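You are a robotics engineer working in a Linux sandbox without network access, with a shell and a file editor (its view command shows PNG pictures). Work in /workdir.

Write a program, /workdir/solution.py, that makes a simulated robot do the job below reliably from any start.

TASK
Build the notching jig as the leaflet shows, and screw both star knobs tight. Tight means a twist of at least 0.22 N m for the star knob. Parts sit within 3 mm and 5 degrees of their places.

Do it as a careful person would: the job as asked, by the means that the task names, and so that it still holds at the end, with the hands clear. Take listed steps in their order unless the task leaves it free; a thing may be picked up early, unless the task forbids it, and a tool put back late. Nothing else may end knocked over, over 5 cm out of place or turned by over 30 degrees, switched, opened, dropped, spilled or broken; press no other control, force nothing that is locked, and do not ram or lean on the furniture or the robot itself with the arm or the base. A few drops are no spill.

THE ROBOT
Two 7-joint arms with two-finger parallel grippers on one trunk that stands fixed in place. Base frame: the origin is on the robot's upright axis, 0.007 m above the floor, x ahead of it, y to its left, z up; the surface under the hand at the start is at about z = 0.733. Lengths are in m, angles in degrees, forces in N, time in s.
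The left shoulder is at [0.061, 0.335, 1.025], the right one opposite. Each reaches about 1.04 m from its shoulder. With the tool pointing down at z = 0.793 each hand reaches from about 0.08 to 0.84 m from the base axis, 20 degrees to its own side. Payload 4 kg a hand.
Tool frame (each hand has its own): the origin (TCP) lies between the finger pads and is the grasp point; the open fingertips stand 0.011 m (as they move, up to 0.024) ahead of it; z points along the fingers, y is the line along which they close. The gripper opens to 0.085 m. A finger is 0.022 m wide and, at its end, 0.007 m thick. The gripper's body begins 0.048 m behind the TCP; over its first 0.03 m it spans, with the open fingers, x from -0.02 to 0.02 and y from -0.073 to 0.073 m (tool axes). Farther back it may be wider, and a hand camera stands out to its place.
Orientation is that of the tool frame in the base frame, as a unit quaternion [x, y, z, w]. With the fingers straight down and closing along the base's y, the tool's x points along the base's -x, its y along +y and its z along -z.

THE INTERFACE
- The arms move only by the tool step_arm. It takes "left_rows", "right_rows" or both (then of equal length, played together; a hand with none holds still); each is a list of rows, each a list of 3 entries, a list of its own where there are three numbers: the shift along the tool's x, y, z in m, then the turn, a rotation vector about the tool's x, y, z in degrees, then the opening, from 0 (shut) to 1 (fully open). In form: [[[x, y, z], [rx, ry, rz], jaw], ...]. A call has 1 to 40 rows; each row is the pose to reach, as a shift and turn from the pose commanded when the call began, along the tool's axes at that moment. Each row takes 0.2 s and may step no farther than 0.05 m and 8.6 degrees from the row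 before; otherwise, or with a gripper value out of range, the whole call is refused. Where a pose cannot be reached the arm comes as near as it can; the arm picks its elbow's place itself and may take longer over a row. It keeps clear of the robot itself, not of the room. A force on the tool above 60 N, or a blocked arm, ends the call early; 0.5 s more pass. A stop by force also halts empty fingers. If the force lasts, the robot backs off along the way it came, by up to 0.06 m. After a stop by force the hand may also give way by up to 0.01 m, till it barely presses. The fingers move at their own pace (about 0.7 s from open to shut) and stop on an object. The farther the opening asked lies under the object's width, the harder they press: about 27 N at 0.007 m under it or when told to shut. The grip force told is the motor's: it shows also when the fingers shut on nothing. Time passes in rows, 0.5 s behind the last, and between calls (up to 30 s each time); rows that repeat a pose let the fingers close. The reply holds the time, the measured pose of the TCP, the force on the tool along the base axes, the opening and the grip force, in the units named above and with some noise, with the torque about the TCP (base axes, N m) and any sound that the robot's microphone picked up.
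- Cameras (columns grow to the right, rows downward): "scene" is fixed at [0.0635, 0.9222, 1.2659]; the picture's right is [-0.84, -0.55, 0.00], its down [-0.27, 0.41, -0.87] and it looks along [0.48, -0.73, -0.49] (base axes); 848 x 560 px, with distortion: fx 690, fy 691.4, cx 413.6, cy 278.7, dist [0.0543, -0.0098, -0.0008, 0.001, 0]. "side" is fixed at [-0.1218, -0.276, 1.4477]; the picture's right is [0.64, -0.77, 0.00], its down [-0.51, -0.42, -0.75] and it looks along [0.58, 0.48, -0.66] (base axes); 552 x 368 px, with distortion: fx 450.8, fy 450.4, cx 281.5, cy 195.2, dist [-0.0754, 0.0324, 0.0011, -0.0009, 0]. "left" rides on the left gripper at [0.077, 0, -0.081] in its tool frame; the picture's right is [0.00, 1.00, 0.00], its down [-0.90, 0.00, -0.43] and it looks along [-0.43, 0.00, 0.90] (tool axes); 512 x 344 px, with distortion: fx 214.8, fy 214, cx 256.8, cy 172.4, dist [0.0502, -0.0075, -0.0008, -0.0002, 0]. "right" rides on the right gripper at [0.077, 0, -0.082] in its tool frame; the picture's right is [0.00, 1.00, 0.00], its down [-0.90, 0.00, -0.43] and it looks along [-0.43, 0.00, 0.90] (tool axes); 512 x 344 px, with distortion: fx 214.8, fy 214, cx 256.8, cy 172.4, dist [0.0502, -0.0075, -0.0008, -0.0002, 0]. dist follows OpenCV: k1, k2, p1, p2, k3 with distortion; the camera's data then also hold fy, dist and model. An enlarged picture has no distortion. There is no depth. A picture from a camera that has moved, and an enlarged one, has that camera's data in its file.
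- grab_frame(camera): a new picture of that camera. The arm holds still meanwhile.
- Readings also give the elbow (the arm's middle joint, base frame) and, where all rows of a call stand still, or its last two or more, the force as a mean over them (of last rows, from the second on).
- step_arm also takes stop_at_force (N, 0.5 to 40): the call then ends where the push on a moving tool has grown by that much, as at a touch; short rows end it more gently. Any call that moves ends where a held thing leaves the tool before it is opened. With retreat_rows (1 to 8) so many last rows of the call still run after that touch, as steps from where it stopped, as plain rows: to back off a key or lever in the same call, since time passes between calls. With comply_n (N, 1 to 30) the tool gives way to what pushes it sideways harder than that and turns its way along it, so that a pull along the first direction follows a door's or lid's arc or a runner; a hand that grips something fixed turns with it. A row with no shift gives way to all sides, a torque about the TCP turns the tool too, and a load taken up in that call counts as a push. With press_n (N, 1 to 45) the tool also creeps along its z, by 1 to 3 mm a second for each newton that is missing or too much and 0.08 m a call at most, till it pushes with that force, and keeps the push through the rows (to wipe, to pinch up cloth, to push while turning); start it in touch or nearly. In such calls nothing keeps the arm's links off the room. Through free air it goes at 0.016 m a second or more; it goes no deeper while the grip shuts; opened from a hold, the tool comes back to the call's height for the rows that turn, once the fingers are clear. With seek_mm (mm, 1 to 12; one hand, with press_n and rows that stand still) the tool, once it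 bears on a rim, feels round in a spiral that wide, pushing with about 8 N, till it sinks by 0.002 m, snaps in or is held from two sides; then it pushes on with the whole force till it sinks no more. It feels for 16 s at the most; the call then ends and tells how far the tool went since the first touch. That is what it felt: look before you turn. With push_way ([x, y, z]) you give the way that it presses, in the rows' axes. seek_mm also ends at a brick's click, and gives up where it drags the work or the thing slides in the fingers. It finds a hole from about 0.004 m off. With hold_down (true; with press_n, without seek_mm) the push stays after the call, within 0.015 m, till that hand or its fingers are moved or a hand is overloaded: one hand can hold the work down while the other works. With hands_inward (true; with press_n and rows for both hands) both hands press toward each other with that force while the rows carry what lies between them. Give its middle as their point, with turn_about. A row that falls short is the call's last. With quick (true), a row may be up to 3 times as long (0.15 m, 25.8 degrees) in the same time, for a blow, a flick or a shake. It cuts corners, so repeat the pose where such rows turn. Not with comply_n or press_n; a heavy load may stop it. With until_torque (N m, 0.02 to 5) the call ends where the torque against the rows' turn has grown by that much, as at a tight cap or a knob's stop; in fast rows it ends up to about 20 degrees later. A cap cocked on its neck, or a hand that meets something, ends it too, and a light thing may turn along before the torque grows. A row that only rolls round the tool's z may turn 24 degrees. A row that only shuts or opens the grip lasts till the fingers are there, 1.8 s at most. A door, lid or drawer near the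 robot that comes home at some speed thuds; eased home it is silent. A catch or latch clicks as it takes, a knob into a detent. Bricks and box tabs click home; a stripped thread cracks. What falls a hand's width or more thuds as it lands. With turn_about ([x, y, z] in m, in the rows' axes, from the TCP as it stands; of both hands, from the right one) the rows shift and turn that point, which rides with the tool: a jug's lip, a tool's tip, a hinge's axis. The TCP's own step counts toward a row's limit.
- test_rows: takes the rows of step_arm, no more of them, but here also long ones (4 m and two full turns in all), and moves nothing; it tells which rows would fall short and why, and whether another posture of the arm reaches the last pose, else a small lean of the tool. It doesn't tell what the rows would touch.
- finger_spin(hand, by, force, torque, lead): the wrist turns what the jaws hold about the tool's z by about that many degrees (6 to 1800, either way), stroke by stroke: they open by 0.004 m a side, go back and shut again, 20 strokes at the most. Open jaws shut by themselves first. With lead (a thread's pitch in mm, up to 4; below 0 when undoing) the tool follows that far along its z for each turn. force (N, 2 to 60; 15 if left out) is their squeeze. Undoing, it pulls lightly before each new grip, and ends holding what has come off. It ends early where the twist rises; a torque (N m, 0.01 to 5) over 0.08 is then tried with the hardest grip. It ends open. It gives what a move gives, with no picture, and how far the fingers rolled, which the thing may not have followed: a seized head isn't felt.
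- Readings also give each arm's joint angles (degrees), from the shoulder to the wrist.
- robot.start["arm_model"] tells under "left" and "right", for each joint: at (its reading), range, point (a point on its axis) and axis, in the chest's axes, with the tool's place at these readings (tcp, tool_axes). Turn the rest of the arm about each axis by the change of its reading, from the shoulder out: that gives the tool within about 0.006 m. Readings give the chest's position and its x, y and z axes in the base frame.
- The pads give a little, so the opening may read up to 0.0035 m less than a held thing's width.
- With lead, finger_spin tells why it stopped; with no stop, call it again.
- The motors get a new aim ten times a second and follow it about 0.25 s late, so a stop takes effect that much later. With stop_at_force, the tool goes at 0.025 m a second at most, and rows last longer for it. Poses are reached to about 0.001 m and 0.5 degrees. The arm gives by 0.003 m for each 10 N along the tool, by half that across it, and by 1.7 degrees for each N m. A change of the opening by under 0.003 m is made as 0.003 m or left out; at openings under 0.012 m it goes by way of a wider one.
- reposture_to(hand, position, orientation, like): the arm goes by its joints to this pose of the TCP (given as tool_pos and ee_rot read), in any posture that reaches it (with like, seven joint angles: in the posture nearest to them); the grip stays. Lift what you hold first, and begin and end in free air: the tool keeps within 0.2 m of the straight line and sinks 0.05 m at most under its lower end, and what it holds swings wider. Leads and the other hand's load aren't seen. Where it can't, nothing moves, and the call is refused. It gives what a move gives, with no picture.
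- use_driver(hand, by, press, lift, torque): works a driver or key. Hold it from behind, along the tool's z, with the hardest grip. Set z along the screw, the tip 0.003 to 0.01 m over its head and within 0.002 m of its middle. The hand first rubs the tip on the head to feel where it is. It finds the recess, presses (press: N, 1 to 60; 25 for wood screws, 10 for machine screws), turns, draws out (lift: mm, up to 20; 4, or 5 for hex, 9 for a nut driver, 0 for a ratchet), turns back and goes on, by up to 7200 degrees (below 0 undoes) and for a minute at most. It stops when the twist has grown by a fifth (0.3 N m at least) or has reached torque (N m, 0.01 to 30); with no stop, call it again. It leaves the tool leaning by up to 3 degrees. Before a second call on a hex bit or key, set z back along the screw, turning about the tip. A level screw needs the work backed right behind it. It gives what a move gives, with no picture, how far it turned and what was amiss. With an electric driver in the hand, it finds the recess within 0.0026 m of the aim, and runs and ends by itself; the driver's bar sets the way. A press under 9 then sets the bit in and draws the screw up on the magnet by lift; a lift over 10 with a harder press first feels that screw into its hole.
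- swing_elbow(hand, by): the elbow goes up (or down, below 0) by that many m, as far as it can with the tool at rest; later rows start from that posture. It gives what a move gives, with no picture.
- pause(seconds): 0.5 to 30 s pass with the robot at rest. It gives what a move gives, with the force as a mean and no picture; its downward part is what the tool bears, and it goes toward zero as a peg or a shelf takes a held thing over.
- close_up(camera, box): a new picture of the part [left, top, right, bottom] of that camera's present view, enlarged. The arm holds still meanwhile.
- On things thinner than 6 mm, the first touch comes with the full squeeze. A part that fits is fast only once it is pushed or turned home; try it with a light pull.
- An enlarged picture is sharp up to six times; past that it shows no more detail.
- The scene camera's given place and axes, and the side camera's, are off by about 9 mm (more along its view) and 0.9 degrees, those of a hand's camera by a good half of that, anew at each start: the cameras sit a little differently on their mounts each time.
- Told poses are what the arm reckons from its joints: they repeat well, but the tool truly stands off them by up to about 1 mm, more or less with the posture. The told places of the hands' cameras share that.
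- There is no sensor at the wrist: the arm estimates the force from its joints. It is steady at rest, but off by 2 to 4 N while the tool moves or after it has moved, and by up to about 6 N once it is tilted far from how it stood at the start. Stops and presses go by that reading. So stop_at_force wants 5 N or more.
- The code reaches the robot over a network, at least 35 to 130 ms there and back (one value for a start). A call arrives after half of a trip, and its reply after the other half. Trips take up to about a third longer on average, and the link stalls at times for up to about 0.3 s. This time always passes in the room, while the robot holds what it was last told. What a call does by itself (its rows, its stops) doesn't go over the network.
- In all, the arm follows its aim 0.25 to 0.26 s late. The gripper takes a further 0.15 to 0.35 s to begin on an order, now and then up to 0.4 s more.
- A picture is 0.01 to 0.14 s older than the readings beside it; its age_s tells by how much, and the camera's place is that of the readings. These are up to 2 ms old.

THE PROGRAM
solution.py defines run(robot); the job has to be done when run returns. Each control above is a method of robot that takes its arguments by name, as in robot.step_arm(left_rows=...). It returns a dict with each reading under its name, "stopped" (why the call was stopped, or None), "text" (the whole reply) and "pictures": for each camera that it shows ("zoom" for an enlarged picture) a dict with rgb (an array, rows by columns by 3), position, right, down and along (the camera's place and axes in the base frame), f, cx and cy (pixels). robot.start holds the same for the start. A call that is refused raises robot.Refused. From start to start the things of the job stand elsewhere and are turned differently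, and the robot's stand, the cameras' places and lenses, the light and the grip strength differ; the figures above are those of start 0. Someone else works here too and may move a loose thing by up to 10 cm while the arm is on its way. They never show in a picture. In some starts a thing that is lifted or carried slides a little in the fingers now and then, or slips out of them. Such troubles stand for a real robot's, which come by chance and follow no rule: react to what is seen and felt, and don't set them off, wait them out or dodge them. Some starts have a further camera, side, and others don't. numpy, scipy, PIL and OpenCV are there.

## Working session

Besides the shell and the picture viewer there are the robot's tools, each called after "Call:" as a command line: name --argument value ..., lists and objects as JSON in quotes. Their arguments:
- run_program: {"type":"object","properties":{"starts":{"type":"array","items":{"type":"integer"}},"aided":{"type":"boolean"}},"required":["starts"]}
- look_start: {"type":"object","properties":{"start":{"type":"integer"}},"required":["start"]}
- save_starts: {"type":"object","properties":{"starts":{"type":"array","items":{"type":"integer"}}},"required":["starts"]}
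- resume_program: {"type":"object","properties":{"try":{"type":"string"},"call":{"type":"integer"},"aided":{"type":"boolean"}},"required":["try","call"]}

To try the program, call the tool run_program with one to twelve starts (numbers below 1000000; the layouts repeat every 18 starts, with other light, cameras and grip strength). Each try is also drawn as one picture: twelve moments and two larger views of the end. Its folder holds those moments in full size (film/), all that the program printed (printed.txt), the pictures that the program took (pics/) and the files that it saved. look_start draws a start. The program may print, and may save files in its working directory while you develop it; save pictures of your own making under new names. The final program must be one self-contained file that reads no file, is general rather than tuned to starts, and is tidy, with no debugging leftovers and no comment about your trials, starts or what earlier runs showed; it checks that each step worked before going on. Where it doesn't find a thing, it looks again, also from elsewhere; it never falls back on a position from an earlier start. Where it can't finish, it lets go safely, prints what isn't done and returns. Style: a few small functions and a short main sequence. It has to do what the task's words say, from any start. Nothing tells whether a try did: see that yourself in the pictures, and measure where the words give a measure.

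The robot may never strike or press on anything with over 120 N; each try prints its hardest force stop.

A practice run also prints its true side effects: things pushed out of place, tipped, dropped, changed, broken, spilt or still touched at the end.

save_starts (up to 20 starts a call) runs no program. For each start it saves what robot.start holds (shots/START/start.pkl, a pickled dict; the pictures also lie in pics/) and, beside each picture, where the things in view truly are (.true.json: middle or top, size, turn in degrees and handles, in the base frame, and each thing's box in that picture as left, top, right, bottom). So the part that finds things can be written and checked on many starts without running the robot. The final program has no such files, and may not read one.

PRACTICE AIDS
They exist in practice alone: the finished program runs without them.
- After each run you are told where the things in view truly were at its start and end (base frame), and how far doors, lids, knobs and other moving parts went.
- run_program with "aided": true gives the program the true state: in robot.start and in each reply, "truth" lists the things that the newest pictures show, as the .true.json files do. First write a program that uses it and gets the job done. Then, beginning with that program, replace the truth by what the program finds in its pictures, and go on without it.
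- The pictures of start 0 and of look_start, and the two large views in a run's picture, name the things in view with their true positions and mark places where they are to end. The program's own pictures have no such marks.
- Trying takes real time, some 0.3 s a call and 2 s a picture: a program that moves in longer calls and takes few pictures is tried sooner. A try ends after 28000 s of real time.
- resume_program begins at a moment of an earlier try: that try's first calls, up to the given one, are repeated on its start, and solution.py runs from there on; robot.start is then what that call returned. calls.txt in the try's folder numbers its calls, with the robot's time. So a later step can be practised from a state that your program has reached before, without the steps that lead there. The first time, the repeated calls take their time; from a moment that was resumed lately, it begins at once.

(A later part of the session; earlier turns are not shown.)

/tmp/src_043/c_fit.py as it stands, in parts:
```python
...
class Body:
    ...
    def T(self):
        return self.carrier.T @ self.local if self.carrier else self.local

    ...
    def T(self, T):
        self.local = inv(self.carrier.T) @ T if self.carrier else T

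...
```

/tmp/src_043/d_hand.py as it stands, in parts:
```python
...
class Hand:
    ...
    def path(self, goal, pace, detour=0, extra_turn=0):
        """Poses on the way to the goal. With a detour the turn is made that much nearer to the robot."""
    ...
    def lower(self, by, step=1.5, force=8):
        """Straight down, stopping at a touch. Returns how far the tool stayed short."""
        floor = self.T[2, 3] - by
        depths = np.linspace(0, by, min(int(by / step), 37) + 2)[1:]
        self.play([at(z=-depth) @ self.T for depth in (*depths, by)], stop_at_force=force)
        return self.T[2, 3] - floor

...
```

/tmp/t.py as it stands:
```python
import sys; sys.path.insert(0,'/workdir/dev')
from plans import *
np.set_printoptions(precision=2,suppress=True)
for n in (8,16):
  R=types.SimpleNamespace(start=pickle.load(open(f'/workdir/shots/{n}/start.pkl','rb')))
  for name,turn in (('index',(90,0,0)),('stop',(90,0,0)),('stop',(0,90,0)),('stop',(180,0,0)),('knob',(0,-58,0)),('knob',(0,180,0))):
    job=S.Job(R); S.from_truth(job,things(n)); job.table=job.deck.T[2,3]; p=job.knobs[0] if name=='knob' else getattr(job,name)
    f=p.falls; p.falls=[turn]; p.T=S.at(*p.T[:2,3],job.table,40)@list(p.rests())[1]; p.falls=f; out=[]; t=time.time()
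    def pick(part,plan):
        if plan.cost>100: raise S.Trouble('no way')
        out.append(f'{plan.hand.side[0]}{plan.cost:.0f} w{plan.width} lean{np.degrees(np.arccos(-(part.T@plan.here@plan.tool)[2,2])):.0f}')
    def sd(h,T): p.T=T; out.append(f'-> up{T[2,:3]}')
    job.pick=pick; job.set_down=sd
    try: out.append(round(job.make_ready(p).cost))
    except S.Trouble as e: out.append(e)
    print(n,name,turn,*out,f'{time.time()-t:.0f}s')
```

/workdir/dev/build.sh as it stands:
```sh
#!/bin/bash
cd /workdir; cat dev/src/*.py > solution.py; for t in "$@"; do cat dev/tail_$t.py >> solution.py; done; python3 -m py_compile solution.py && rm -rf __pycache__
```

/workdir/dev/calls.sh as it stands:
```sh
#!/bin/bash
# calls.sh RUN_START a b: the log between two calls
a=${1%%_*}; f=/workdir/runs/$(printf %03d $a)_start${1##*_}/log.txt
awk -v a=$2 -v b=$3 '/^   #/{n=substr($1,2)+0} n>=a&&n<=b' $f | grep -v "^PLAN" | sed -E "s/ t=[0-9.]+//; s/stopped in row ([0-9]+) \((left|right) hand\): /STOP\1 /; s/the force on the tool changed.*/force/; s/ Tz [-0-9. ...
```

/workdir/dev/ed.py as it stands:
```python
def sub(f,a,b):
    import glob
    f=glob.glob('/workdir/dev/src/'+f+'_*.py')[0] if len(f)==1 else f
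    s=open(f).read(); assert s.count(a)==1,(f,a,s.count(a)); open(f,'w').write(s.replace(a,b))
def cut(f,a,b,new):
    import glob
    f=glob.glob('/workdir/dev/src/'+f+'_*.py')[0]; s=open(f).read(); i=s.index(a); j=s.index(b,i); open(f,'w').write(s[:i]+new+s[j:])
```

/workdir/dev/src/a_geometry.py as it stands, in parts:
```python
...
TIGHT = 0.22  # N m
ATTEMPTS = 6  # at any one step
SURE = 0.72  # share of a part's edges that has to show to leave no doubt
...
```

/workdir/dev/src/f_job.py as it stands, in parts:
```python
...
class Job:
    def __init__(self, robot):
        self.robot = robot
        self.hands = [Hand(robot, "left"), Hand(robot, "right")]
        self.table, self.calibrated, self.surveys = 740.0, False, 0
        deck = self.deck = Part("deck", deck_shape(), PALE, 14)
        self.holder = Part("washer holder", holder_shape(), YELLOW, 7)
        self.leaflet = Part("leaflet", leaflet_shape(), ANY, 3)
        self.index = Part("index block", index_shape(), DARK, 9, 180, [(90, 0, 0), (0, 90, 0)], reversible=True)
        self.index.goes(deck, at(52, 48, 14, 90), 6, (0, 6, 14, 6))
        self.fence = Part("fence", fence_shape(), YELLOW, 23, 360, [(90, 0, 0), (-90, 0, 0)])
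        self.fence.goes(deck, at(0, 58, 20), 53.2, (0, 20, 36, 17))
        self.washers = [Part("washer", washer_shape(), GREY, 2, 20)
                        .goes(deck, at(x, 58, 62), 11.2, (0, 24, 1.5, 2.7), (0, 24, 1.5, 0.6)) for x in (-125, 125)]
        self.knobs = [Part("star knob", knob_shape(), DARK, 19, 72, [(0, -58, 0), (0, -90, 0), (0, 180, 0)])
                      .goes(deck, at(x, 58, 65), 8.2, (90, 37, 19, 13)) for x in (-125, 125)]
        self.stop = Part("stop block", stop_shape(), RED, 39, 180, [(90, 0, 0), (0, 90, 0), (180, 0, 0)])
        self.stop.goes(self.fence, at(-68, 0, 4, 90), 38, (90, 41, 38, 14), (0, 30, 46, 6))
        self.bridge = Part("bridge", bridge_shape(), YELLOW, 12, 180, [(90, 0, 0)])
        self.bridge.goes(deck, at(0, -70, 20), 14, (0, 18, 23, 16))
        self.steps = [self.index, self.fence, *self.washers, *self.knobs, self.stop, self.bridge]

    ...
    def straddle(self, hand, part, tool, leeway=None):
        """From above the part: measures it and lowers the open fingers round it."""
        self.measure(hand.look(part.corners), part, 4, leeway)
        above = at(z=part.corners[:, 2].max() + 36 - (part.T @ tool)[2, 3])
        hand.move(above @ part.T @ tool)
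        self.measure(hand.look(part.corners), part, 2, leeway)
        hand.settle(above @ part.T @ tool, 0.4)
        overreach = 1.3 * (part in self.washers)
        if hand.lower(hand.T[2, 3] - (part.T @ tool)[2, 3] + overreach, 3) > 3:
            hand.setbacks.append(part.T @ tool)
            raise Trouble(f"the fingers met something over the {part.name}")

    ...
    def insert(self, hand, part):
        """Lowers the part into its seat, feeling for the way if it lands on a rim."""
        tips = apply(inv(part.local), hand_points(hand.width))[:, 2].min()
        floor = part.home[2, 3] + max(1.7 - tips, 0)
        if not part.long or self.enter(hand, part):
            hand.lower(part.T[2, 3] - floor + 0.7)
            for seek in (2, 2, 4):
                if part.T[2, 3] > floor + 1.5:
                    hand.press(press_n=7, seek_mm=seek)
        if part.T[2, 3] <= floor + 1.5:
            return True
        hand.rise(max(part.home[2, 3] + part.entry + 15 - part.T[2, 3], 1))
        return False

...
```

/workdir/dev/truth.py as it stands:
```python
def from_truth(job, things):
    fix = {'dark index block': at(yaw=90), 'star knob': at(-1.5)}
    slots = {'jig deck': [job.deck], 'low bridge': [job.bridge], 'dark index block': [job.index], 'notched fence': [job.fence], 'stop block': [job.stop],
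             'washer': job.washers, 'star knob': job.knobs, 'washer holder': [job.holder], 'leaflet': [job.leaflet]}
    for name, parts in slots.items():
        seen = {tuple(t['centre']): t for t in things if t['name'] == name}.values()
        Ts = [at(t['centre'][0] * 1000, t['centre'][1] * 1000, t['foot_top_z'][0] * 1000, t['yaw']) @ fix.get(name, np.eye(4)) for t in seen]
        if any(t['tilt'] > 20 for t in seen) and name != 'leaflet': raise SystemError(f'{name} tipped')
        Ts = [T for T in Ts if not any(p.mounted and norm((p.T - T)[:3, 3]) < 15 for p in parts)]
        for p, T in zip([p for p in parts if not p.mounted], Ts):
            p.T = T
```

Call:
run_program --starts '[55,58,61,62,63,65,66,67,68,69,75,92]'

```text
start 55: the program ran to its end; ended at 1042 s after 541 calls; force stops 0; side effects: none; picture: runs/043_start55/film.png
truly, at the start (base frame, m): jig deck middle [0.45, 0.132, 0.771], turned -179.0 degrees; low bridge middle [0.5, 0.368, 0.753], turned -11.0 degrees; dark index block middle [0.343, -0.231, 0.743], turned 113.0 degrees; notched fence middle [0.45, 0.288, 0.765], turned -9.0 degrees; stop block middle [0.541, 0.001, 0.758], turned 167.0 degrees; washer middle [0.637, -0.132, 0.76], turned -121.0 degrees; washer middle [0.609, -0.178, 0.76], turned -121.0 degrees; star knob middle [0.342, -0.078, 0.747], turned 60.0 degrees; star knob middle [0.468, -0.044, 0.747], turned -131.0 degrees; washer holder middle [0.61, -0.176, 0.749], turned -121.0 degrees; dark wedge middle [0.399, 0.551, 0.778], turned -91.0 degrees
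truly, at the end (base frame, m): jig deck middle [0.451, 0.134, 0.771], turned 179.0 degrees; low bridge middle [0.452, 0.203, 0.773], turned -1.0 degrees; dark index block middle [0.398, 0.086, 0.757], turned -1.0 degrees; notched fence middle [0.45, 0.075, 0.785], turned 179.0 degrees; stop block middle [0.518, 0.074, 0.782], turned 90.0 degrees; washer middle [0.575, 0.074, 0.798], turned -151.0 degrees; washer middle [0.326, 0.077, 0.798], turned -160.0 degrees; star knob middle [0.574, 0.074, 0.812], turned -173.0 degrees; star knob middle [0.326, 0.076, 0.812], turned -33.0 degrees; dark wedge middle [0.399, 0.551, 0.778], turned -91.0 degrees; dark wedge middle [0.4, 0.611, 0.778], turned -91.0 degrees; wedge holder middle [0.4, 0.581, 0.749], turned -91.0 degrees
1.1 TW 0.48; TW 0.39; 0.2 The jig is built and both star knobs are tight.

start 58: the program ran to its end; ended at 1504 s after 744 calls; force stops 0; side effects: none; picture: runs/043_start58/film.png
truly, at the start (base frame, m): jig deck middle [0.475, 0.055, 0.78], turned -90.0 degrees; low bridge middle [0.607, 0.413, 0.762], turned 175.0 degrees; dark index block middle [0.424, -0.177, 0.752], turned -87.0 degrees; notched fence middle [0.506, 0.258, 0.774], turned 179.0 degrees; stop block middle [0.333, -0.029, 0.767], turned -69.0 degrees; washer middle [0.507, -0.187, 0.769], turned -92.0 degrees; washer middle [0.505, -0.241, 0.769], turned -92.0 degrees; star knob middle [0.336, -0.239, 0.756], turned -128.0 degrees; star knob middle [0.619, -0.332, 0.756], turned 76.0 degrees; washer holder middle [0.505, -0.239, 0.758], turned -92.0 degrees; leaflet middle [0.775, -0.057, 0.876], turned -74.0 degrees
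truly, at the end (base frame, m): jig deck middle [0.477, 0.056, 0.78], turned -91.0 degrees; low bridge middle [0.407, 0.057, 0.782], turned 89.0 degrees; dark index block middle [0.524, 0.003, 0.766], turned -91.0 degrees; notched fence middle [0.535, 0.054, 0.794], turned -91.0 degrees; stop block middle [0.536, 0.122, 0.791], turned 179.0 degrees; washer middle [0.538, 0.18, 0.807], turned 102.0 degrees; washer middle [0.532, -0.071, 0.807], turned -15.0 degrees; star knob middle [0.539, 0.179, 0.821], turned -18.0 degrees; star knob middle [0.531, -0.071, 0.821], turned -161.0 degrees; dark wedge middle [0.38, 0.515, 0.787], turned -90.0 degrees; dark wedge middle [0.38, 0.575, 0.787], turned -90.0 degrees; wedge holder middle [0.38, 0.545, 0.758], turned -90.0 degrees; washer holder middle [0.505, -0.239, 0.758], turned -92.0 degrees
0.0 @ 132 Trouble: the washer slipped out of the fingers
@ 193 Trouble: the fingers missed the washer
@ 225 Trouble: the washer slipped out of the fingers
@ 263 Trouble: the fingers missed the washer
@ 302 Trouble: the fingers missed the washer
TW 0.62; SLID star knob 4; TW 0.66; -0.4 The jig is built and both star knobs are tight.

start 61: the program ran to its end; ended at 1133 s after 563 calls; force stops 0; side effects: none; picture: runs/043_start61/film.png
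truly, at the start (base frame, m): jig deck middle [0.389, 0.217, 0.783], turned 180.0 degrees; low bridge middle [0.383, 0.526, 0.766], turned -160.0 degrees; dark index block middle [0.343, -0.044, 0.756], turned -169.0 degrees; notched fence middle [0.433, 0.363, 0.778], turned 10.0 degrees; stop block middle [0.317, -0.163, 0.771], turned -123.0 degrees; washer middle [0.563, 0.028, 0.772], turned -113.0 degrees; washer middle [0.543, -0.021, 0.772], turned -113.0 degrees; star knob middle [0.288, -0.03, 0.759], turned -163.0 degrees; star knob middle [0.409, 0.031, 0.759], turned -88.0 degrees; washer holder middle [0.543, -0.02, 0.761], turned -113.0 degrees; leaflet middle [0.767, 0.123, 0.879], turned -86.0 degrees
truly, at the end (base frame, m): jig deck middle [0.386, 0.217, 0.783], turned 178.0 degrees; low bridge middle [0.388, 0.287, 0.786], turned 179.0 degrees; dark index block middle [0.333, 0.171, 0.77], turned 179.0 degrees; notched fence middle [0.385, 0.16, 0.798], turned 178.0 degrees; stop block middle [0.452, 0.158, 0.795], turned -91.0 degrees; washer middle [0.26, 0.163, 0.81], turned -144.0 degrees; washer middle [0.51, 0.155, 0.81], turned -68.0 degrees; star knob middle [0.511, 0.155, 0.824], turned -36.0 degrees; star knob middle [0.261, 0.163, 0.824], turned 32.0 degrees; dark wedge middle [0.328, 0.656, 0.791], turned -91.0 degrees; dark wedge middle [0.328, 0.716, 0.791], turned -91.0 degrees; wedge holder middle [0.328, 0.686, 0.762], turned -91.0 degrees
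0.5 TW 0.68; @ 326 Trouble: the star knob is not where it was expected
TW 0.5; 0.9 The jig is built and both star knobs are tight.

start 62: the program ran to its end; ended at 1136 s after 560 calls; force stops 0; side effects: none; picture: runs/043_start62/film.png
truly, at the start (base frame, m): jig deck middle [0.425, 0.105, 0.774], turned -174.0 degrees; low bridge middle [0.502, 0.452, 0.757], turned -12.0 degrees; dark index block middle [0.375, -0.027, 0.747], turned 69.0 degrees; notched fence middle [0.485, 0.278, 0.769], turned -9.0 degrees; stop block middle [0.393, -0.237, 0.762], turned 125.0 degrees; washer middle [0.511, -0.084, 0.763], turned -53.0 degrees; washer middle [0.544, -0.127, 0.763], turned -53.0 degrees; star knob middle [0.393, -0.126, 0.75], turned 143.0 degrees; star knob middle [0.556, -0.255, 0.75], turned -62.0 degrees; washer holder middle [0.543, -0.126, 0.752], turned -53.0 degrees; leaflet middle [0.828, 0.201, 0.87], turned -85.0 degrees
truly, at the end (base frame, m): jig deck middle [0.427, 0.105, 0.774], turned -175.0 degrees; low bridge middle [0.421, 0.175, 0.777], turned 5.0 degrees; dark index block middle [0.379, 0.053, 0.761], turned 5.0 degrees; notched fence middle [0.432, 0.047, 0.789], turned -175.0 degrees; stop block middle [0.499, 0.053, 0.786], turned -85.0 degrees; washer middle [0.307, 0.036, 0.801], turned -13.0 degrees; washer middle [0.556, 0.059, 0.801], turned -49.0 degrees; star knob middle [0.306, 0.036, 0.815], turned -170.0 degrees; star knob middle [0.557, 0.059, 0.815], turned 42.0 degrees; dark wedge middle [0.326, 0.582, 0.782], turned -84.0 degrees; dark wedge middle [0.32, 0.641, 0.782], turned -84.0 degrees; wedge holder middle [0.323, 0.611, 0.753], turned -84.0 degrees
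0.6 TW 0.61; TW 0.52; 1.5 0.8 The jig is built and both star knobs are tight.

start 63: the program ran to its end; ended at 1065 s after 537 calls; force stops 0; side effects: none; picture: runs/043_start63/film.png
truly, at the start (base frame, m): jig deck middle [0.404, 0.029, 0.778], turned 4.0 degrees; low bridge middle [0.472, 0.373, 0.761], turned 4.0 degrees; dark index block middle [0.305, -0.291, 0.751], turned -34.0 degrees; notched fence middle [0.465, 0.23, 0.773], turned 16.0 degrees; stop block middle [0.345, -0.132, 0.766], turned -93.0 degrees; washer middle [0.536, -0.123, 0.767], turned -96.0 degrees; washer middle [0.53, -0.177, 0.767], turned -96.0 degrees; star knob middle [0.566, -0.307, 0.754], turned -97.0 degrees; star knob middle [0.359, -0.232, 0.754], turned -55.0 degrees; washer holder middle [0.53, -0.175, 0.756], turned -96.0 degrees; leaflet middle [0.743, -0.018, 0.874], turned -95.0 degrees
truly, at the end (base frame, m): jig deck middle [0.406, 0.028, 0.778], turned 5.0 degrees; low bridge middle [0.412, -0.042, 0.781], turned 5.0 degrees; dark index block middle [0.454, 0.08, 0.765], turned 5.0 degrees; notched fence middle [0.401, 0.086, 0.793], turned 4.0 degrees; stop block middle [0.334, 0.081, 0.79], turned -85.0 degrees; washer middle [0.527, 0.096, 0.805], turned 86.0 degrees; washer middle [0.277, 0.076, 0.805], turned -124.0 degrees; star knob middle [0.527, 0.097, 0.819], turned 77.0 degrees; star knob middle [0.278, 0.076, 0.819], turned 8.0 degrees; dark wedge middle [0.36, 0.559, 0.786], turned -92.0 degrees; dark wedge middle [0.362, 0.619, 0.786], turned -92.0 degrees; wedge holder middle [0.361, 0.589, 0.757], turned -92.0 degrees
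0.4 TW 0.48; TW 0.59; 0.7 The jig is built and both star knobs are tight.

start 65: the program ran to its end; ended at 1070 s after 559 calls; force stops 0; side effects: none; picture: runs/043_start65/film.png
truly, at the start (base frame, m): jig deck middle [0.408, 0.181, 0.779], turned 94.0 degrees; low bridge middle [0.37, 0.462, 0.762], turned -176.0 degrees; dark index block middle [0.368, -0.059, 0.752], turned 9.0 degrees; notched fence middle [0.353, 0.363, 0.774], turned 7.0 degrees; stop block middle [0.565, 0.273, 0.767], turned -142.0 degrees; washer middle [0.55, -0.052, 0.768], turned -92.0 degrees; washer middle [0.549, -0.106, 0.768], turned -92.0 degrees; star knob middle [0.425, -0.067, 0.755], turned 72.0 degrees; star knob middle [0.292, 0.003, 0.755], turned -163.0 degrees; washer holder middle [0.549, -0.104, 0.757], turned -92.0 degrees; dark wedge middle [0.281, 0.622, 0.787], turned -85.0 degrees; leaflet middle [0.735, 0.142, 0.875], turned -84.0 degrees
truly, at the end (base frame, m): jig deck middle [0.41, 0.185, 0.779], turned 92.0 degrees; low bridge middle [0.48, 0.188, 0.782], turned 92.0 degrees; dark index block middle [0.36, 0.236, 0.766], turned -88.0 degrees; notched fence middle [0.352, 0.183, 0.794], turned 92.0 degrees; stop block middle [0.354, 0.115, 0.791], turned -178.0 degrees; washer middle [0.347, 0.307, 0.806], turned -128.0 degrees; washer middle [0.356, 0.058, 0.806], turned -146.0 degrees; star knob middle [0.355, 0.059, 0.82], turned 166.0 degrees; star knob middle [0.349, 0.309, 0.82], turned 22.0 degrees; dark wedge middle [0.281, 0.622, 0.787], turned -85.0 degrees; dark wedge middle [0.276, 0.681, 0.787], turned -85.0 degrees; wedge holder middle [0.278, 0.652, 0.758], turned -85.0 degrees
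0.9 TW 0.6; TW 0.49; 0.8 The jig is built and both star knobs are tight.

start 66: the program ran to its end; ended at 1058 s after 518 calls; force stops 0; side effects: none; picture: runs/043_start66/film.png
truly, at the start (base frame, m): jig deck middle [0.454, 0.189, 0.782], turned 27.0 degrees; low bridge middle [0.531, 0.498, 0.764], turned -15.0 degrees; dark index block middle [0.599, 0.02, 0.754], turned -27.0 degrees; notched fence middle [0.385, 0.369, 0.776], turned -176.0 degrees; stop block middle [0.343, -0.195, 0.769], turned 179.0 degrees; washer middle [0.524, -0.035, 0.771], turned -87.0 degrees; washer middle [0.526, -0.089, 0.771], turned -87.0 degrees; star knob middle [0.369, -0.112, 0.758], turned 142.0 degrees; star knob middle [0.386, -0.041, 0.758], turned 4.0 degrees; washer holder middle [0.526, -0.087, 0.76], turned -87.0 degrees; leaflet middle [0.785, 0.084, 0.878], turned -83.0 degrees
truly, at the end (base frame, m): jig deck middle [0.455, 0.19, 0.782], turned 26.0 degrees; low bridge middle [0.485, 0.127, 0.784], turned 26.0 degrees; dark index block middle [0.481, 0.256, 0.768], turned 26.0 degrees; notched fence middle [0.43, 0.243, 0.796], turned 26.0 degrees; stop block middle [0.368, 0.213, 0.793], turned -64.0 degrees; washer middle [0.317, 0.188, 0.809], turned -111.0 degrees; washer middle [0.543, 0.297, 0.809], turned -28.0 degrees; star knob middle [0.316, 0.187, 0.823], turned -105.0 degrees; star knob middle [0.542, 0.298, 0.823], turned 108.0 degrees; dark wedge middle [0.312, 0.639, 0.789], turned -87.0 degrees; wedge holder middle [0.31, 0.669, 0.76], turned -87.0 degrees
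0.6 TW 0.44; TW 0.46; 0.5 The jig is built and both star knobs are tight.

start 67: the program ran to its end; ended at 1039 s after 538 calls; force stops 0; side effects: none; picture: runs/043_start67/film.png
truly, at the start (base frame, m): jig deck middle [0.472, 0.043, 0.773], turned -92.0 degrees; low bridge middle [0.532, 0.363, 0.755], turned -2.0 degrees; dark index block middle [0.616, 0.002, 0.745], turned 89.0 degrees; notched fence middle [0.437, 0.265, 0.767], turned 168.0 degrees; stop block middle [0.341, -0.104, 0.76], turned 28.0 degrees; washer middle [0.498, -0.206, 0.762], turned -89.0 degrees; washer middle [0.499, -0.26, 0.762], turned -89.0 degrees; star knob middle [0.324, 0.139, 0.749], turned -61.0 degrees; star knob middle [0.412, -0.224, 0.749], turned -108.0 degrees; washer holder middle [0.499, -0.258, 0.751], turned -89.0 degrees; leaflet middle [0.795, 0.026, 0.869], turned -87.0 degrees
truly, at the end (base frame, m): jig deck middle [0.474, 0.047, 0.773], turned -92.0 degrees; low bridge middle [0.404, 0.049, 0.775], turned -92.0 degrees; dark index block middle [0.521, -0.007, 0.759], turned 88.0 degrees; notched fence middle [0.532, 0.045, 0.787], turned -92.0 degrees; stop block middle [0.534, 0.113, 0.784], turned -2.0 degrees; washer middle [0.528, -0.08, 0.8], turned -24.0 degrees; washer middle [0.536, 0.17, 0.8], turned -18.0 degrees; star knob middle [0.53, -0.08, 0.814], turned -8.0 degrees; star knob middle [0.537, 0.17, 0.814], turned -8.0 degrees; dark wedge middle [0.395, 0.506, 0.78], turned -92.0 degrees; dark wedge middle [0.397, 0.566, 0.78], turned -92.0 degrees; wedge holder middle [0.396, 0.536, 0.751], turned -92.0 degrees; washer holder middle [0.499, -0.258, 0.751], turned -89.0 degrees
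1.3 SLID star knob 3; TW 0.43; TW 0.39; SLID stop block 4; 0.9 The jig is built and both star knobs are tight.

start 68: the program ran to its end; ended at 1066 s after 553 calls; force stops 0; side effects: none; picture: runs/043_start68/film.png
truly, at the start (base frame, m): jig deck middle [0.545, 0.065, 0.781], turned 175.0 degrees; low bridge middle [0.521, 0.386, 0.764], turned 157.0 degrees; dark index block middle [0.316, -0.088, 0.754], turned 161.0 degrees; notched fence middle [0.53, 0.252, 0.776], turned 170.0 degrees; stop block middle [0.428, -0.111, 0.769], turned 109.0 degrees; washer middle [0.624, -0.162, 0.77], turned -91.0 degrees; washer middle [0.623, -0.216, 0.77], turned -91.0 degrees; star knob middle [0.336, 0.117, 0.757], turned -20.0 degrees; star knob middle [0.53, -0.139, 0.757], turned 64.0 degrees; washer holder middle [0.623, -0.214, 0.759], turned -91.0 degrees; leaflet middle [0.849, 0.026, 0.878], turned -96.0 degrees
truly, at the end (base frame, m): jig deck middle [0.545, 0.063, 0.781], turned 174.0 degrees; low bridge middle [0.553, 0.132, 0.784], turned 174.0 degrees; dark index block middle [0.489, 0.021, 0.768], turned 174.0 degrees; notched fence middle [0.539, 0.005, 0.796], turned 174.0 degrees; stop block middle [0.607, -0.002, 0.793], turned 84.0 degrees; washer middle [0.415, 0.019, 0.808], turned -118.0 degrees; washer middle [0.663, -0.009, 0.808], turned -112.0 degrees; star knob middle [0.416, 0.02, 0.822], turned 33.0 degrees; star knob middle [0.662, -0.009, 0.822], turned 177.0 degrees; dark wedge middle [0.457, 0.544, 0.789], turned -96.0 degrees; dark wedge middle [0.464, 0.604, 0.789], turned -96.0 degrees; wedge holder middle [0.461, 0.574, 0.76], turned -96.0 degrees
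1.0 @ 169 Trouble: the star knob is not where it was expected
SLID star knob 2; TW 0.61; TW 0.52; 0.1 The jig is built and both star knobs are tight.

start 69: the program ran to its end; ended at 1031 s after 526 calls; force stops 0; side effects: none; picture: runs/043_start69/film.png
truly, at the start (base frame, m): jig deck middle [0.37, 0.169, 0.773], turned -93.0 degrees; low bridge middle [0.47, 0.528, 0.755], turned 1.0 degrees; dark index block middle [0.699, -0.096, 0.745], turned -46.0 degrees; notched fence middle [0.518, 0.281, 0.767], turned 91.0 degrees; stop block middle [0.555, -0.014, 0.76], turned -3.0 degrees; washer middle [0.514, -0.106, 0.762], turned -100.0 degrees; washer middle [0.504, -0.159, 0.762], turned -100.0 degrees; star knob middle [0.379, -0.15, 0.749], turned -11.0 degrees; star knob middle [0.299, -0.095, 0.749], turned 38.0 degrees; washer holder middle [0.505, -0.158, 0.751], turned -100.0 degrees; leaflet middle [0.767, 0.18, 0.869], turned -90.0 degrees
truly, at the end (base frame, m): jig deck middle [0.375, 0.17, 0.773], turned -94.0 degrees; low bridge middle [0.305, 0.175, 0.775], turned -94.0 degrees; dark index block middle [0.42, 0.115, 0.759], turned 86.0 degrees; notched fence middle [0.433, 0.165, 0.787], turned -94.0 degrees; stop block middle [0.438, 0.233, 0.784], turned -4.0 degrees; washer middle [0.425, 0.041, 0.8], turned -21.0 degrees; washer middle [0.441, 0.291, 0.8], turned -165.0 degrees; star knob middle [0.425, 0.043, 0.814], turned 54.0 degrees; star knob middle [0.44, 0.29, 0.814], turned -162.0 degrees; dark wedge middle [0.282, 0.596, 0.78], turned -84.0 degrees; dark wedge middle [0.276, 0.656, 0.78], turned -84.0 degrees; wedge holder middle [0.279, 0.626, 0.751], turned -84.0 degrees
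1.0 TW 0.53; TW 0.5; 0.2 The jig is built and both star knobs are tight.

start 75: the program ran to its end; ended at 1146 s after 550 calls; force stops 0; side effects: none; picture: runs/043_start75/film.png
truly, at the start (base frame, m): jig deck middle [0.581, 0.142, 0.785], turned -174.0 degrees; low bridge middle [0.612, 0.507, 0.767], turned -178.0 degrees; dark index block middle [0.492, 0.006, 0.757], turned 26.0 degrees; notched fence middle [0.782, 0.202, 0.779], turned -90.0 degrees; stop block middle [0.709, -0.047, 0.772], turned -82.0 degrees; washer middle [0.623, -0.115, 0.774], turned -85.0 degrees; washer middle [0.627, -0.169, 0.774], turned -85.0 degrees; star knob middle [0.473, -0.169, 0.761], turned -115.0 degrees; star knob middle [0.771, -0.121, 0.761], turned -45.0 degrees; washer holder middle [0.627, -0.167, 0.763], turned -85.0 degrees
truly, at the end (base frame, m): jig deck middle [0.555, 0.107, 0.785], turned -175.0 degrees; low bridge middle [0.549, 0.177, 0.787], turned -175.0 degrees; dark index block middle [0.508, 0.055, 0.771], turned 5.0 degrees; notched fence middle [0.56, 0.049, 0.799], turned -175.0 degrees; stop block middle [0.628, 0.056, 0.796], turned -86.0 degrees; washer middle [0.436, 0.038, 0.812], turned -108.0 degrees; washer middle [0.685, 0.061, 0.812], turned -35.0 degrees; star knob middle [0.437, 0.038, 0.826], turned -26.0 degrees; star knob middle [0.686, 0.062, 0.826], turned 43.0 degrees; dark wedge middle [0.52, 0.612, 0.792], turned -90.0 degrees; dark wedge middle [0.52, 0.672, 0.792], turned -90.0 degrees; wedge holder middle [0.52, 0.642, 0.763], turned -90.0 degrees
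1.4 TW 0.52; TW 0.44; 0.0 The jig is built and both star knobs are tight.

start 92: the program ran to its end; ended at 1086 s after 549 calls; force stops 0; side effects: none; picture: runs/043_start92/film.png
truly, at the start (base frame, m): jig deck middle [0.635, 0.183, 0.768], turned -147.0 degrees; low bridge middle [0.634, 0.541, 0.751], turned -166.0 degrees; dark index block middle [0.475, -0.192, 0.741], turned 6.0 degrees; notched fence middle [0.658, 0.407, 0.763], turned 1.0 degrees; stop block middle [0.664, -0.136, 0.756], turned -137.0 degrees; washer middle [0.794, -0.001, 0.757], turned -97.0 degrees; washer middle [0.788, -0.054, 0.757], turned -97.0 degrees; star knob middle [0.602, -0.008, 0.744], turned 165.0 degrees; star knob middle [0.503, -0.128, 0.744], turned 83.0 degrees; washer holder middle [0.788, -0.052, 0.746], turned -97.0 degrees
truly, at the end (base frame, m): jig deck middle [0.597, 0.167, 0.768], turned -148.0 degrees; low bridge middle [0.561, 0.227, 0.771], turned -148.0 degrees; dark index block middle [0.578, 0.099, 0.755], turned 32.0 degrees; notched fence middle [0.628, 0.118, 0.783], turned -148.0 degrees; stop block middle [0.686, 0.153, 0.78], turned -58.0 degrees; washer middle [0.522, 0.052, 0.795], turned -23.0 degrees; washer middle [0.734, 0.183, 0.795], turned -7.0 degrees; star knob middle [0.52, 0.051, 0.809], turned -140.0 degrees; star knob middle [0.733, 0.182, 0.809], turned -141.0 degrees; dark wedge middle [0.467, 0.65, 0.776], turned -85.0 degrees; dark wedge middle [0.462, 0.71, 0.776], turned -85.0 degrees; wedge holder middle [0.464, 0.68, 0.747], turned -85.0 degrees
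1.0 TW 0.47; TW 0.52; 1.6 0.7 The jig is built and both star knobs are tight.
```

```bash
cd /workdir; for r in "122 132" "184 193" "217 225" "255 263" "294 302" "325 340"; do dev/calls.sh 43_58 $r 150 | grep -v "leaflet\|SURVEY\|w 85\|w 84\|MOUNT\|PICK\|RECOVER" | sed 's/ q \[.*//' | grep -v "3r.* w 3[56]"; echo; done
```

```text
 #122 step l 8r [16.11 64.49 0.16] [-0.1 0. 41.2] -> [506.2 -187.6 874.6] F [0.2, 0.4, 0.7] w 36.3 0.1
 fit [washer] 1 r4 q=0.92 [1.26 -0.12 0.06 -0. -0.01 8.17] @ [506.29 -186.07 768.28] 127.01
 #124 step l 5r [-1.09 -0.52 67.28] [0.2 0.1 -8.1] -> [506.2 -185.5 807.6] F [0.1, 0.6, 0.4] w 36.3 0.0
 fit [washer] 1 r2 q=0.96 [0.18 0.36 0.16 -0. -0.03 4.7] @ [505.89 -186.15 768.44] 131.71
 #128 step l 7r [-0.02 0.05 17.58] [-0. 0. -0.] {stop_at_force: 8} -> [505.9 -186.5 789.6] F [0.2, 0.8, 1.4] w 36.3 0.1
 #129 step l 3r [-0. 0. 0.] [-0. 0. -0.] -> [505.8 -186.6 789.8] F [0.2, 0.6, 1.8] w 23.1 33.4
 fit [washer] 1 r2 q=0.94 [-0.17 0.52 0.06 -0. -0.01 0.2] @ [505.62 -186.62 768.5] 131.96
 #131 step l 12r [0.04 0.02 -83.99] [-0. -0. -0.] -> [505.9 -186.5 873.2] F [0.6, 0.3, -0.8] w 23.1 32.6
PRESENT [left, washer] call 131
 SOUND heard thud
 #132 step l 15r [-256.01 -264.57 -0.29] [-0.2 -0.1 42.2] -> [513.9 -73.7 874.3] F [0.9, -0.7, 0.0] w 0.0 23.8
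TROUBLE the washer slipped out of the fingers 132

 #186 step l 16r [-65.3 445.23 124.23] [0.2 -0. 46.9] -> [496.2 82.9 935.8] F [1.0, 0.4, 1.3] w 35.6 0.0
 #187 step l 10r [140.47 175.97 61.52] [0.1 -0.1 23.5] -> [579. -126.7 873.8] F [0.5, 0.1, -0.9] w 35.6 0.0
 fit [washer] 1 r4 q=0.82 [1.61 -0.24 0.08 0. -0.02 -8.14] @ [580.96 -125.86 744.34] 131.71
 #189 step l 6r [1.37 -1.68 90.47] [0. 0.3 7.8] -> [581.2 -127.4 783.4] F [0.2, 0.7, 0.6] w 35.6 0.0
 fit [washer] 1 r2 q=0.93 [-0.11 -0.21 0.12 -0. -0.02 0.57] @ [581.19 -125.81 744.45] 132.28
 #192 step l 7r [-0.03 -0.06 15.66] [0. 0. -0.] {stop_at_force: 8} -> [580.9 -125.7 767.6] F [0.4, 0.3, 1.1] w 35.6 0.0
 #193 step l 3r [0. 0. 0.] [-0. -0. -0.] -> [581.7 -125.9 769.8] F [0.7, 0.6, 2.7] w 0.0 23.2
TROUBLE the fingers missed the washer 193

 #218 step r 6r [-16.89 -0.22 91.84] [0.6 -0.1 -2.3] -> [582.4 -123.7 783.2] F [-0.3, 0.9, 0.2] w 36.1 0.1
 fit [washer] 1 r2 q=0.91 [-0.39 0.06 -0.07 0. 0. 2.47] @ [584.26 -124.56 744.41] 170.27
 #221 step r 7r [-2.82 0.05 15.77] [-0. -0. 0.] {stop_at_force: 8} -> [583.3 -123.5 768.] F [-1.0, -0.2, 2.2] w 36.1 0.1
 #222 step r 3r [0. 0. 0.] [-0. -0. 0.] -> [583.5 -124.4 769.1] F [-1.4, -1.2, 4.4] w 23.1 32.4
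 fit [washer] 1 r2 q=0.93 [-0.4 -0.04 -0.06 0. 0.01 1.65] @ [584.66 -124.58 744.35] 172.29
 #224 step r 13r [18.97 -0.04 -106.41] [0. -0. -0.] -> [583.2 -124.2 875.9] F [-0.4, -0.1, -1.1] w 23.1 32.7
PRESENT [right, washer] call 224
 #225 step r 16r [-99.66 -289.38 -17.23] [16.9 0.2 -96.7] -> [545.5 97. 876.2] F [0.3, 0.8, -0.2] w 0.0 27.1
TROUBLE the washer slipped out of the fingers 225

 #255 step l 5r [10.19 -7. 13.95] [-0.2 0.7 20.6] -> [590.7 90. 876.9] F [0.1, 1.2, 0.8] w 36.3 0.0
 fit [washer] 1 r4 q=0.93 [0.99 -0.19 0.05 0. -0.01 -7.56] @ [591.79 90.78 744.46] 1.35
 #257 step l 6r [-1.22 1.17 93.44] [-0. 0. 7.6] -> [591.9 91.2 783.5] F [0.8, 0.5, -0.2] w 36.3 0.0
 fit [washer] 1 r2 q=0.96 [0.15 -0.47 0.15 0. -0.02 -2.07] @ [591.95 90.31 744.6] -0.72
 #262 step l 7r [-0.06 0.03 15.91] [-0. 0. 0.] {stop_at_force: 8} -> [591.6 90.2 767.2] F [0.0, 0.7, 0.7] w 36.3 0.0
 #263 step l 3r [0. 0. -0.] [0. 0. -0.] -> [592.1 90.4 769.9] F [-0.4, 1.2, 4.4] w 0.0 22.8
TROUBLE the fingers missed the washer 263

 #295 step l 6r [-3.24 1.72 94.01] [-0.1 -0.3 -6.] -> [592.4 93.1 783.8] F [0.1, -0.1, -0.1] w 36.1 0.0
 fit [washer] 1 r2 q=0.96 [0.11 -0.44 0.05 0.01 -0. 1.32] @ [591.4 92.37 744.59] 36.49
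 #301 step l 7r [0.03 0.01 16.03] [-0. 0. -0.] {stop_at_force: 8} -> [591.6 91.8 767.8] F [0.6, 1.4, 1.1] w 36.1 0.1
 #302 step l 3r [-0. 0. 0.] [-0. 0. -0.] -> [592.4 92.5 769.6] F [0.0, 0.0, 3.7] w 0.0 22.8
TROUBLE the fingers missed the washer 302

 #325 step r 16r [-56.2 2.42 70.24] [-1.1 -4. -109.2] -> [604.2 29.6 966.8] F [-0.4, -0.4, -0.4] w 36.1 0.1
 #326 step r 16r [19.62 -51.08 71.44] [4.1 0.3 -109.2] -> [593.6 80.8 895.4] F [-0.1, -0.4, -0.4] w 36.1 0.1
 #327 step r 6r [9.49 9.42 18.09] [0.3 0.8 -27.3] -> [589.9 94.1 877.1] F [-0.3, 0.2, 1.1] w 36.1 0.2
 fit [washer] 1 r4 q=0.87 [0.1 0.12 -0.02 0. -0. -4.55] @ [590.07 94.09 744.49] -8.71
 #329 step r 6r [0.53 -0.53 93.65] [0.2 0.4 4.7] -> [590.4 93.3 783.6] F [-1.0, 0.3, -0.4] w 36.1 0.0
 fit [washer] 1 r2 q=0.91 [0.26 -0.22 -0.09 0. 0.01 2.48] @ [590.29 93.83 744.4] -6.23
 #333 step r 7r [-0.03 -0.03 15.71] [-0. 0. -0.] {stop_at_force: 8} -> [590.9 94. 767.4] F [-0.5, 0.1, 0.8] w 36.1 0.2
 #334 step r 3r [0. 0. 0.] [-0. 0. -0.] -> [590.9 94. 767.6] F [-0.3, 0.2, 0.8] w 23.5 33.2
 fit [washer] 1 r2 q=0.93 [-0.12 0.59 -0.06 -0. 0.01 -2.28] @ [590.24 94.43 744.34] -8.32
 #336 step r 13r [0.27 0.33 -108.04] [0. -0. -0.] -> [590.1 94.4 875.2] F [-0.3, 1.4, 0.5] w 23.5 32.9
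PRESENT [right, washer] call 336
 #337 step r 14r [68.33 79.55 -0.24] [-0.2 -0.2 81.4] -> [530.4 180.3 876.1] F [0.3, 0.5, -0.1] w 23.5 32.6
 held washer 0.87
 fit [deck] 2 r6 q=0.92 [0.72 0.98 -0.09 -0.03 -0.06 -0.52] @ [474.29 55.01 744.22] -90.14
```

```bash
cd /workdir && cat > /tmp/e.py <<'E'
import sys; sys.path.insert(0,'dev')
from ed import *
sub('f','''(0, 24, 1.5, 2.7), (0, 24, 1.5, 0.6))''','''(0, 24, 1.5, 0.6))''')
sub('f','''        overreach = 1.3 * (part in self.washers)
        if hand.lower(hand.T[2, 3] - (part.T @ tool)[2, 3] + overreach, 3) > 3:
''','''        overreach = 4.5 * (part in self.washers)
        if hand.lower(hand.T[2, 3] - (part.T @ tool)[2, 3] + overreach, 3) > 3 + overreach:
''')
sub('f','''lowers the open fingers round it."""''','''lowers the open fingers round it.
        At a washer they reach farther, so that they bear on the ground if it lies flat."""''')
sub('f','max(1.7 - tips, 0)','max(0.7 - tips, 0)')
sub('a','ATTEMPTS = 6','ATTEMPTS = 10')
E
python3 /tmp/e.py; cat > dev/tail_x.py <<'E'
DROPS={'washer':4}; SPAN=(0.1,0.9); TILT=0; SEED=3; SKIP=('index block','stop block','bridge','star knob')
E
dev/build.sh log drop x; grep -h CLOSELY runs/043*/log.txt | grep index | awk '{print $4, substr($5,1,4)}' | tr '\n' ';'; timeout 500 python3 dev/plans.py > /tmp/plans_c.txt 2>&1; diff /tmp/plans_b.txt /tmp/plans_c.txt | grep -c '^>' ; cut -c1-200 /tmp/plans_c.txt | head -20
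```

```text
6 0.84;4 0.86;6 0.92;6 0.82;6 0.89;4 0.85;6 0.88;2 0.82;8 0.83;8 0.19;48 0.33;4 0.80;24 0.80;8 0.87;8 0.84;17
0 i:r4/0 f:l3/0 w:r0/0 w:l1/10 s:l0/0[r1] s:l1/0[l1] s:l1/10 b:l1/0
1 i:l4/0 f:l0/0 w:r0/0 w:r0/0 s:l0/0[r1] s:r0/0[r1] s:r0/0 b:l0/0
2 i:l4/0 f:l0/0 w:l3/30 w:r2/20 SHIFT l1 s:l1/0[l3] s:l0/0[r1] s:l2/20 b:l0/0
3 i:l4/0 f:l5/0T-7 w:l1/10 w:r0/0 SHIFT l0 s:l0/0[l9] RELAY r2 s:r0/0[r1] s:r1/10 b:l0/0
4 i:l4/0 f:l0/0 w:l1/10 w:r0/0 s:l0/0[l0] s:r0/0[r0] s:r0/0 b:l1/0
5 i:l4/10 f:l1/0 w:l3/30 w:r2/20 SHIFT l2 s:l0/0[l1] s:l1/0[r2] s:l2/20 b:l1/0
6 i:r4/0 f:l1/10 w:l1/0 w:r0/0 s:l0/0[l0] s:r0/0[r1] s:l0/0 b:l1/10
7 i:r4/0 f:l1/0 w:l0/0 w:r1/0 s:l0/0[r2] s:r0/0[r2] s:l0/0 b:l1/10
8 i:l4/0 f:l0/0 w:l0/0 w:r0/0 s:l0/0[r1] s:r0/0[r1] s:l0/0 b:l0/0
9 i:l4/0 f:l0/0 w:r0/0 w:r0/0 s:r0/0[l1] s:l0/0[l1] s:l0/0 b:l1/0
10 i:l4/0 f:l2/20 w:l1/0 w:l1/0 SHIFT l0 s:l0/0[l0] s:l0/0[r1] s:l0/0 b:l1/10
11 i:r4/0 f:l2/10 w:r0/0 w:l1/0 s:l0/0[r0] s:l0/0[l0] s:l0/0 b:l1/10
12 i:l4/0 f:l1/0 w:r0/0 w:l0/0 s:l0/0[l1] s:l0/0[l1] s:l0/0 b:l1/0
13 i:l4/0 f:l1/0 w:l1/10 w:r0/0 s:r1/0[l0] s:l0/0[r0] s:l1/0 b:l0/0
14 i:l4/0 f:l0/0 w:r1/10 w:r0/0 s:r1/0[r2] s:r0/0[r1] s:r0/0 b:l0/0
15 i:r5/10 f:l0/0 w:l1/0 w:r0/0 s:l0/0[l0] s:l0/0[r1] s:l0/0 b:l1/10
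16 i:l4/0 f:l2/10 w:l1/10 w:l1/10 SHIFT l0 s:l0/0[l1] s:l0/0[l1] s:l0/0 b:l7/40
17 i:l4/10 f:l2/0 w:r0/0 w:r2/20 s:r0/0[r1] s:l2/0[l3] s:r0/0 b:l1/0
```

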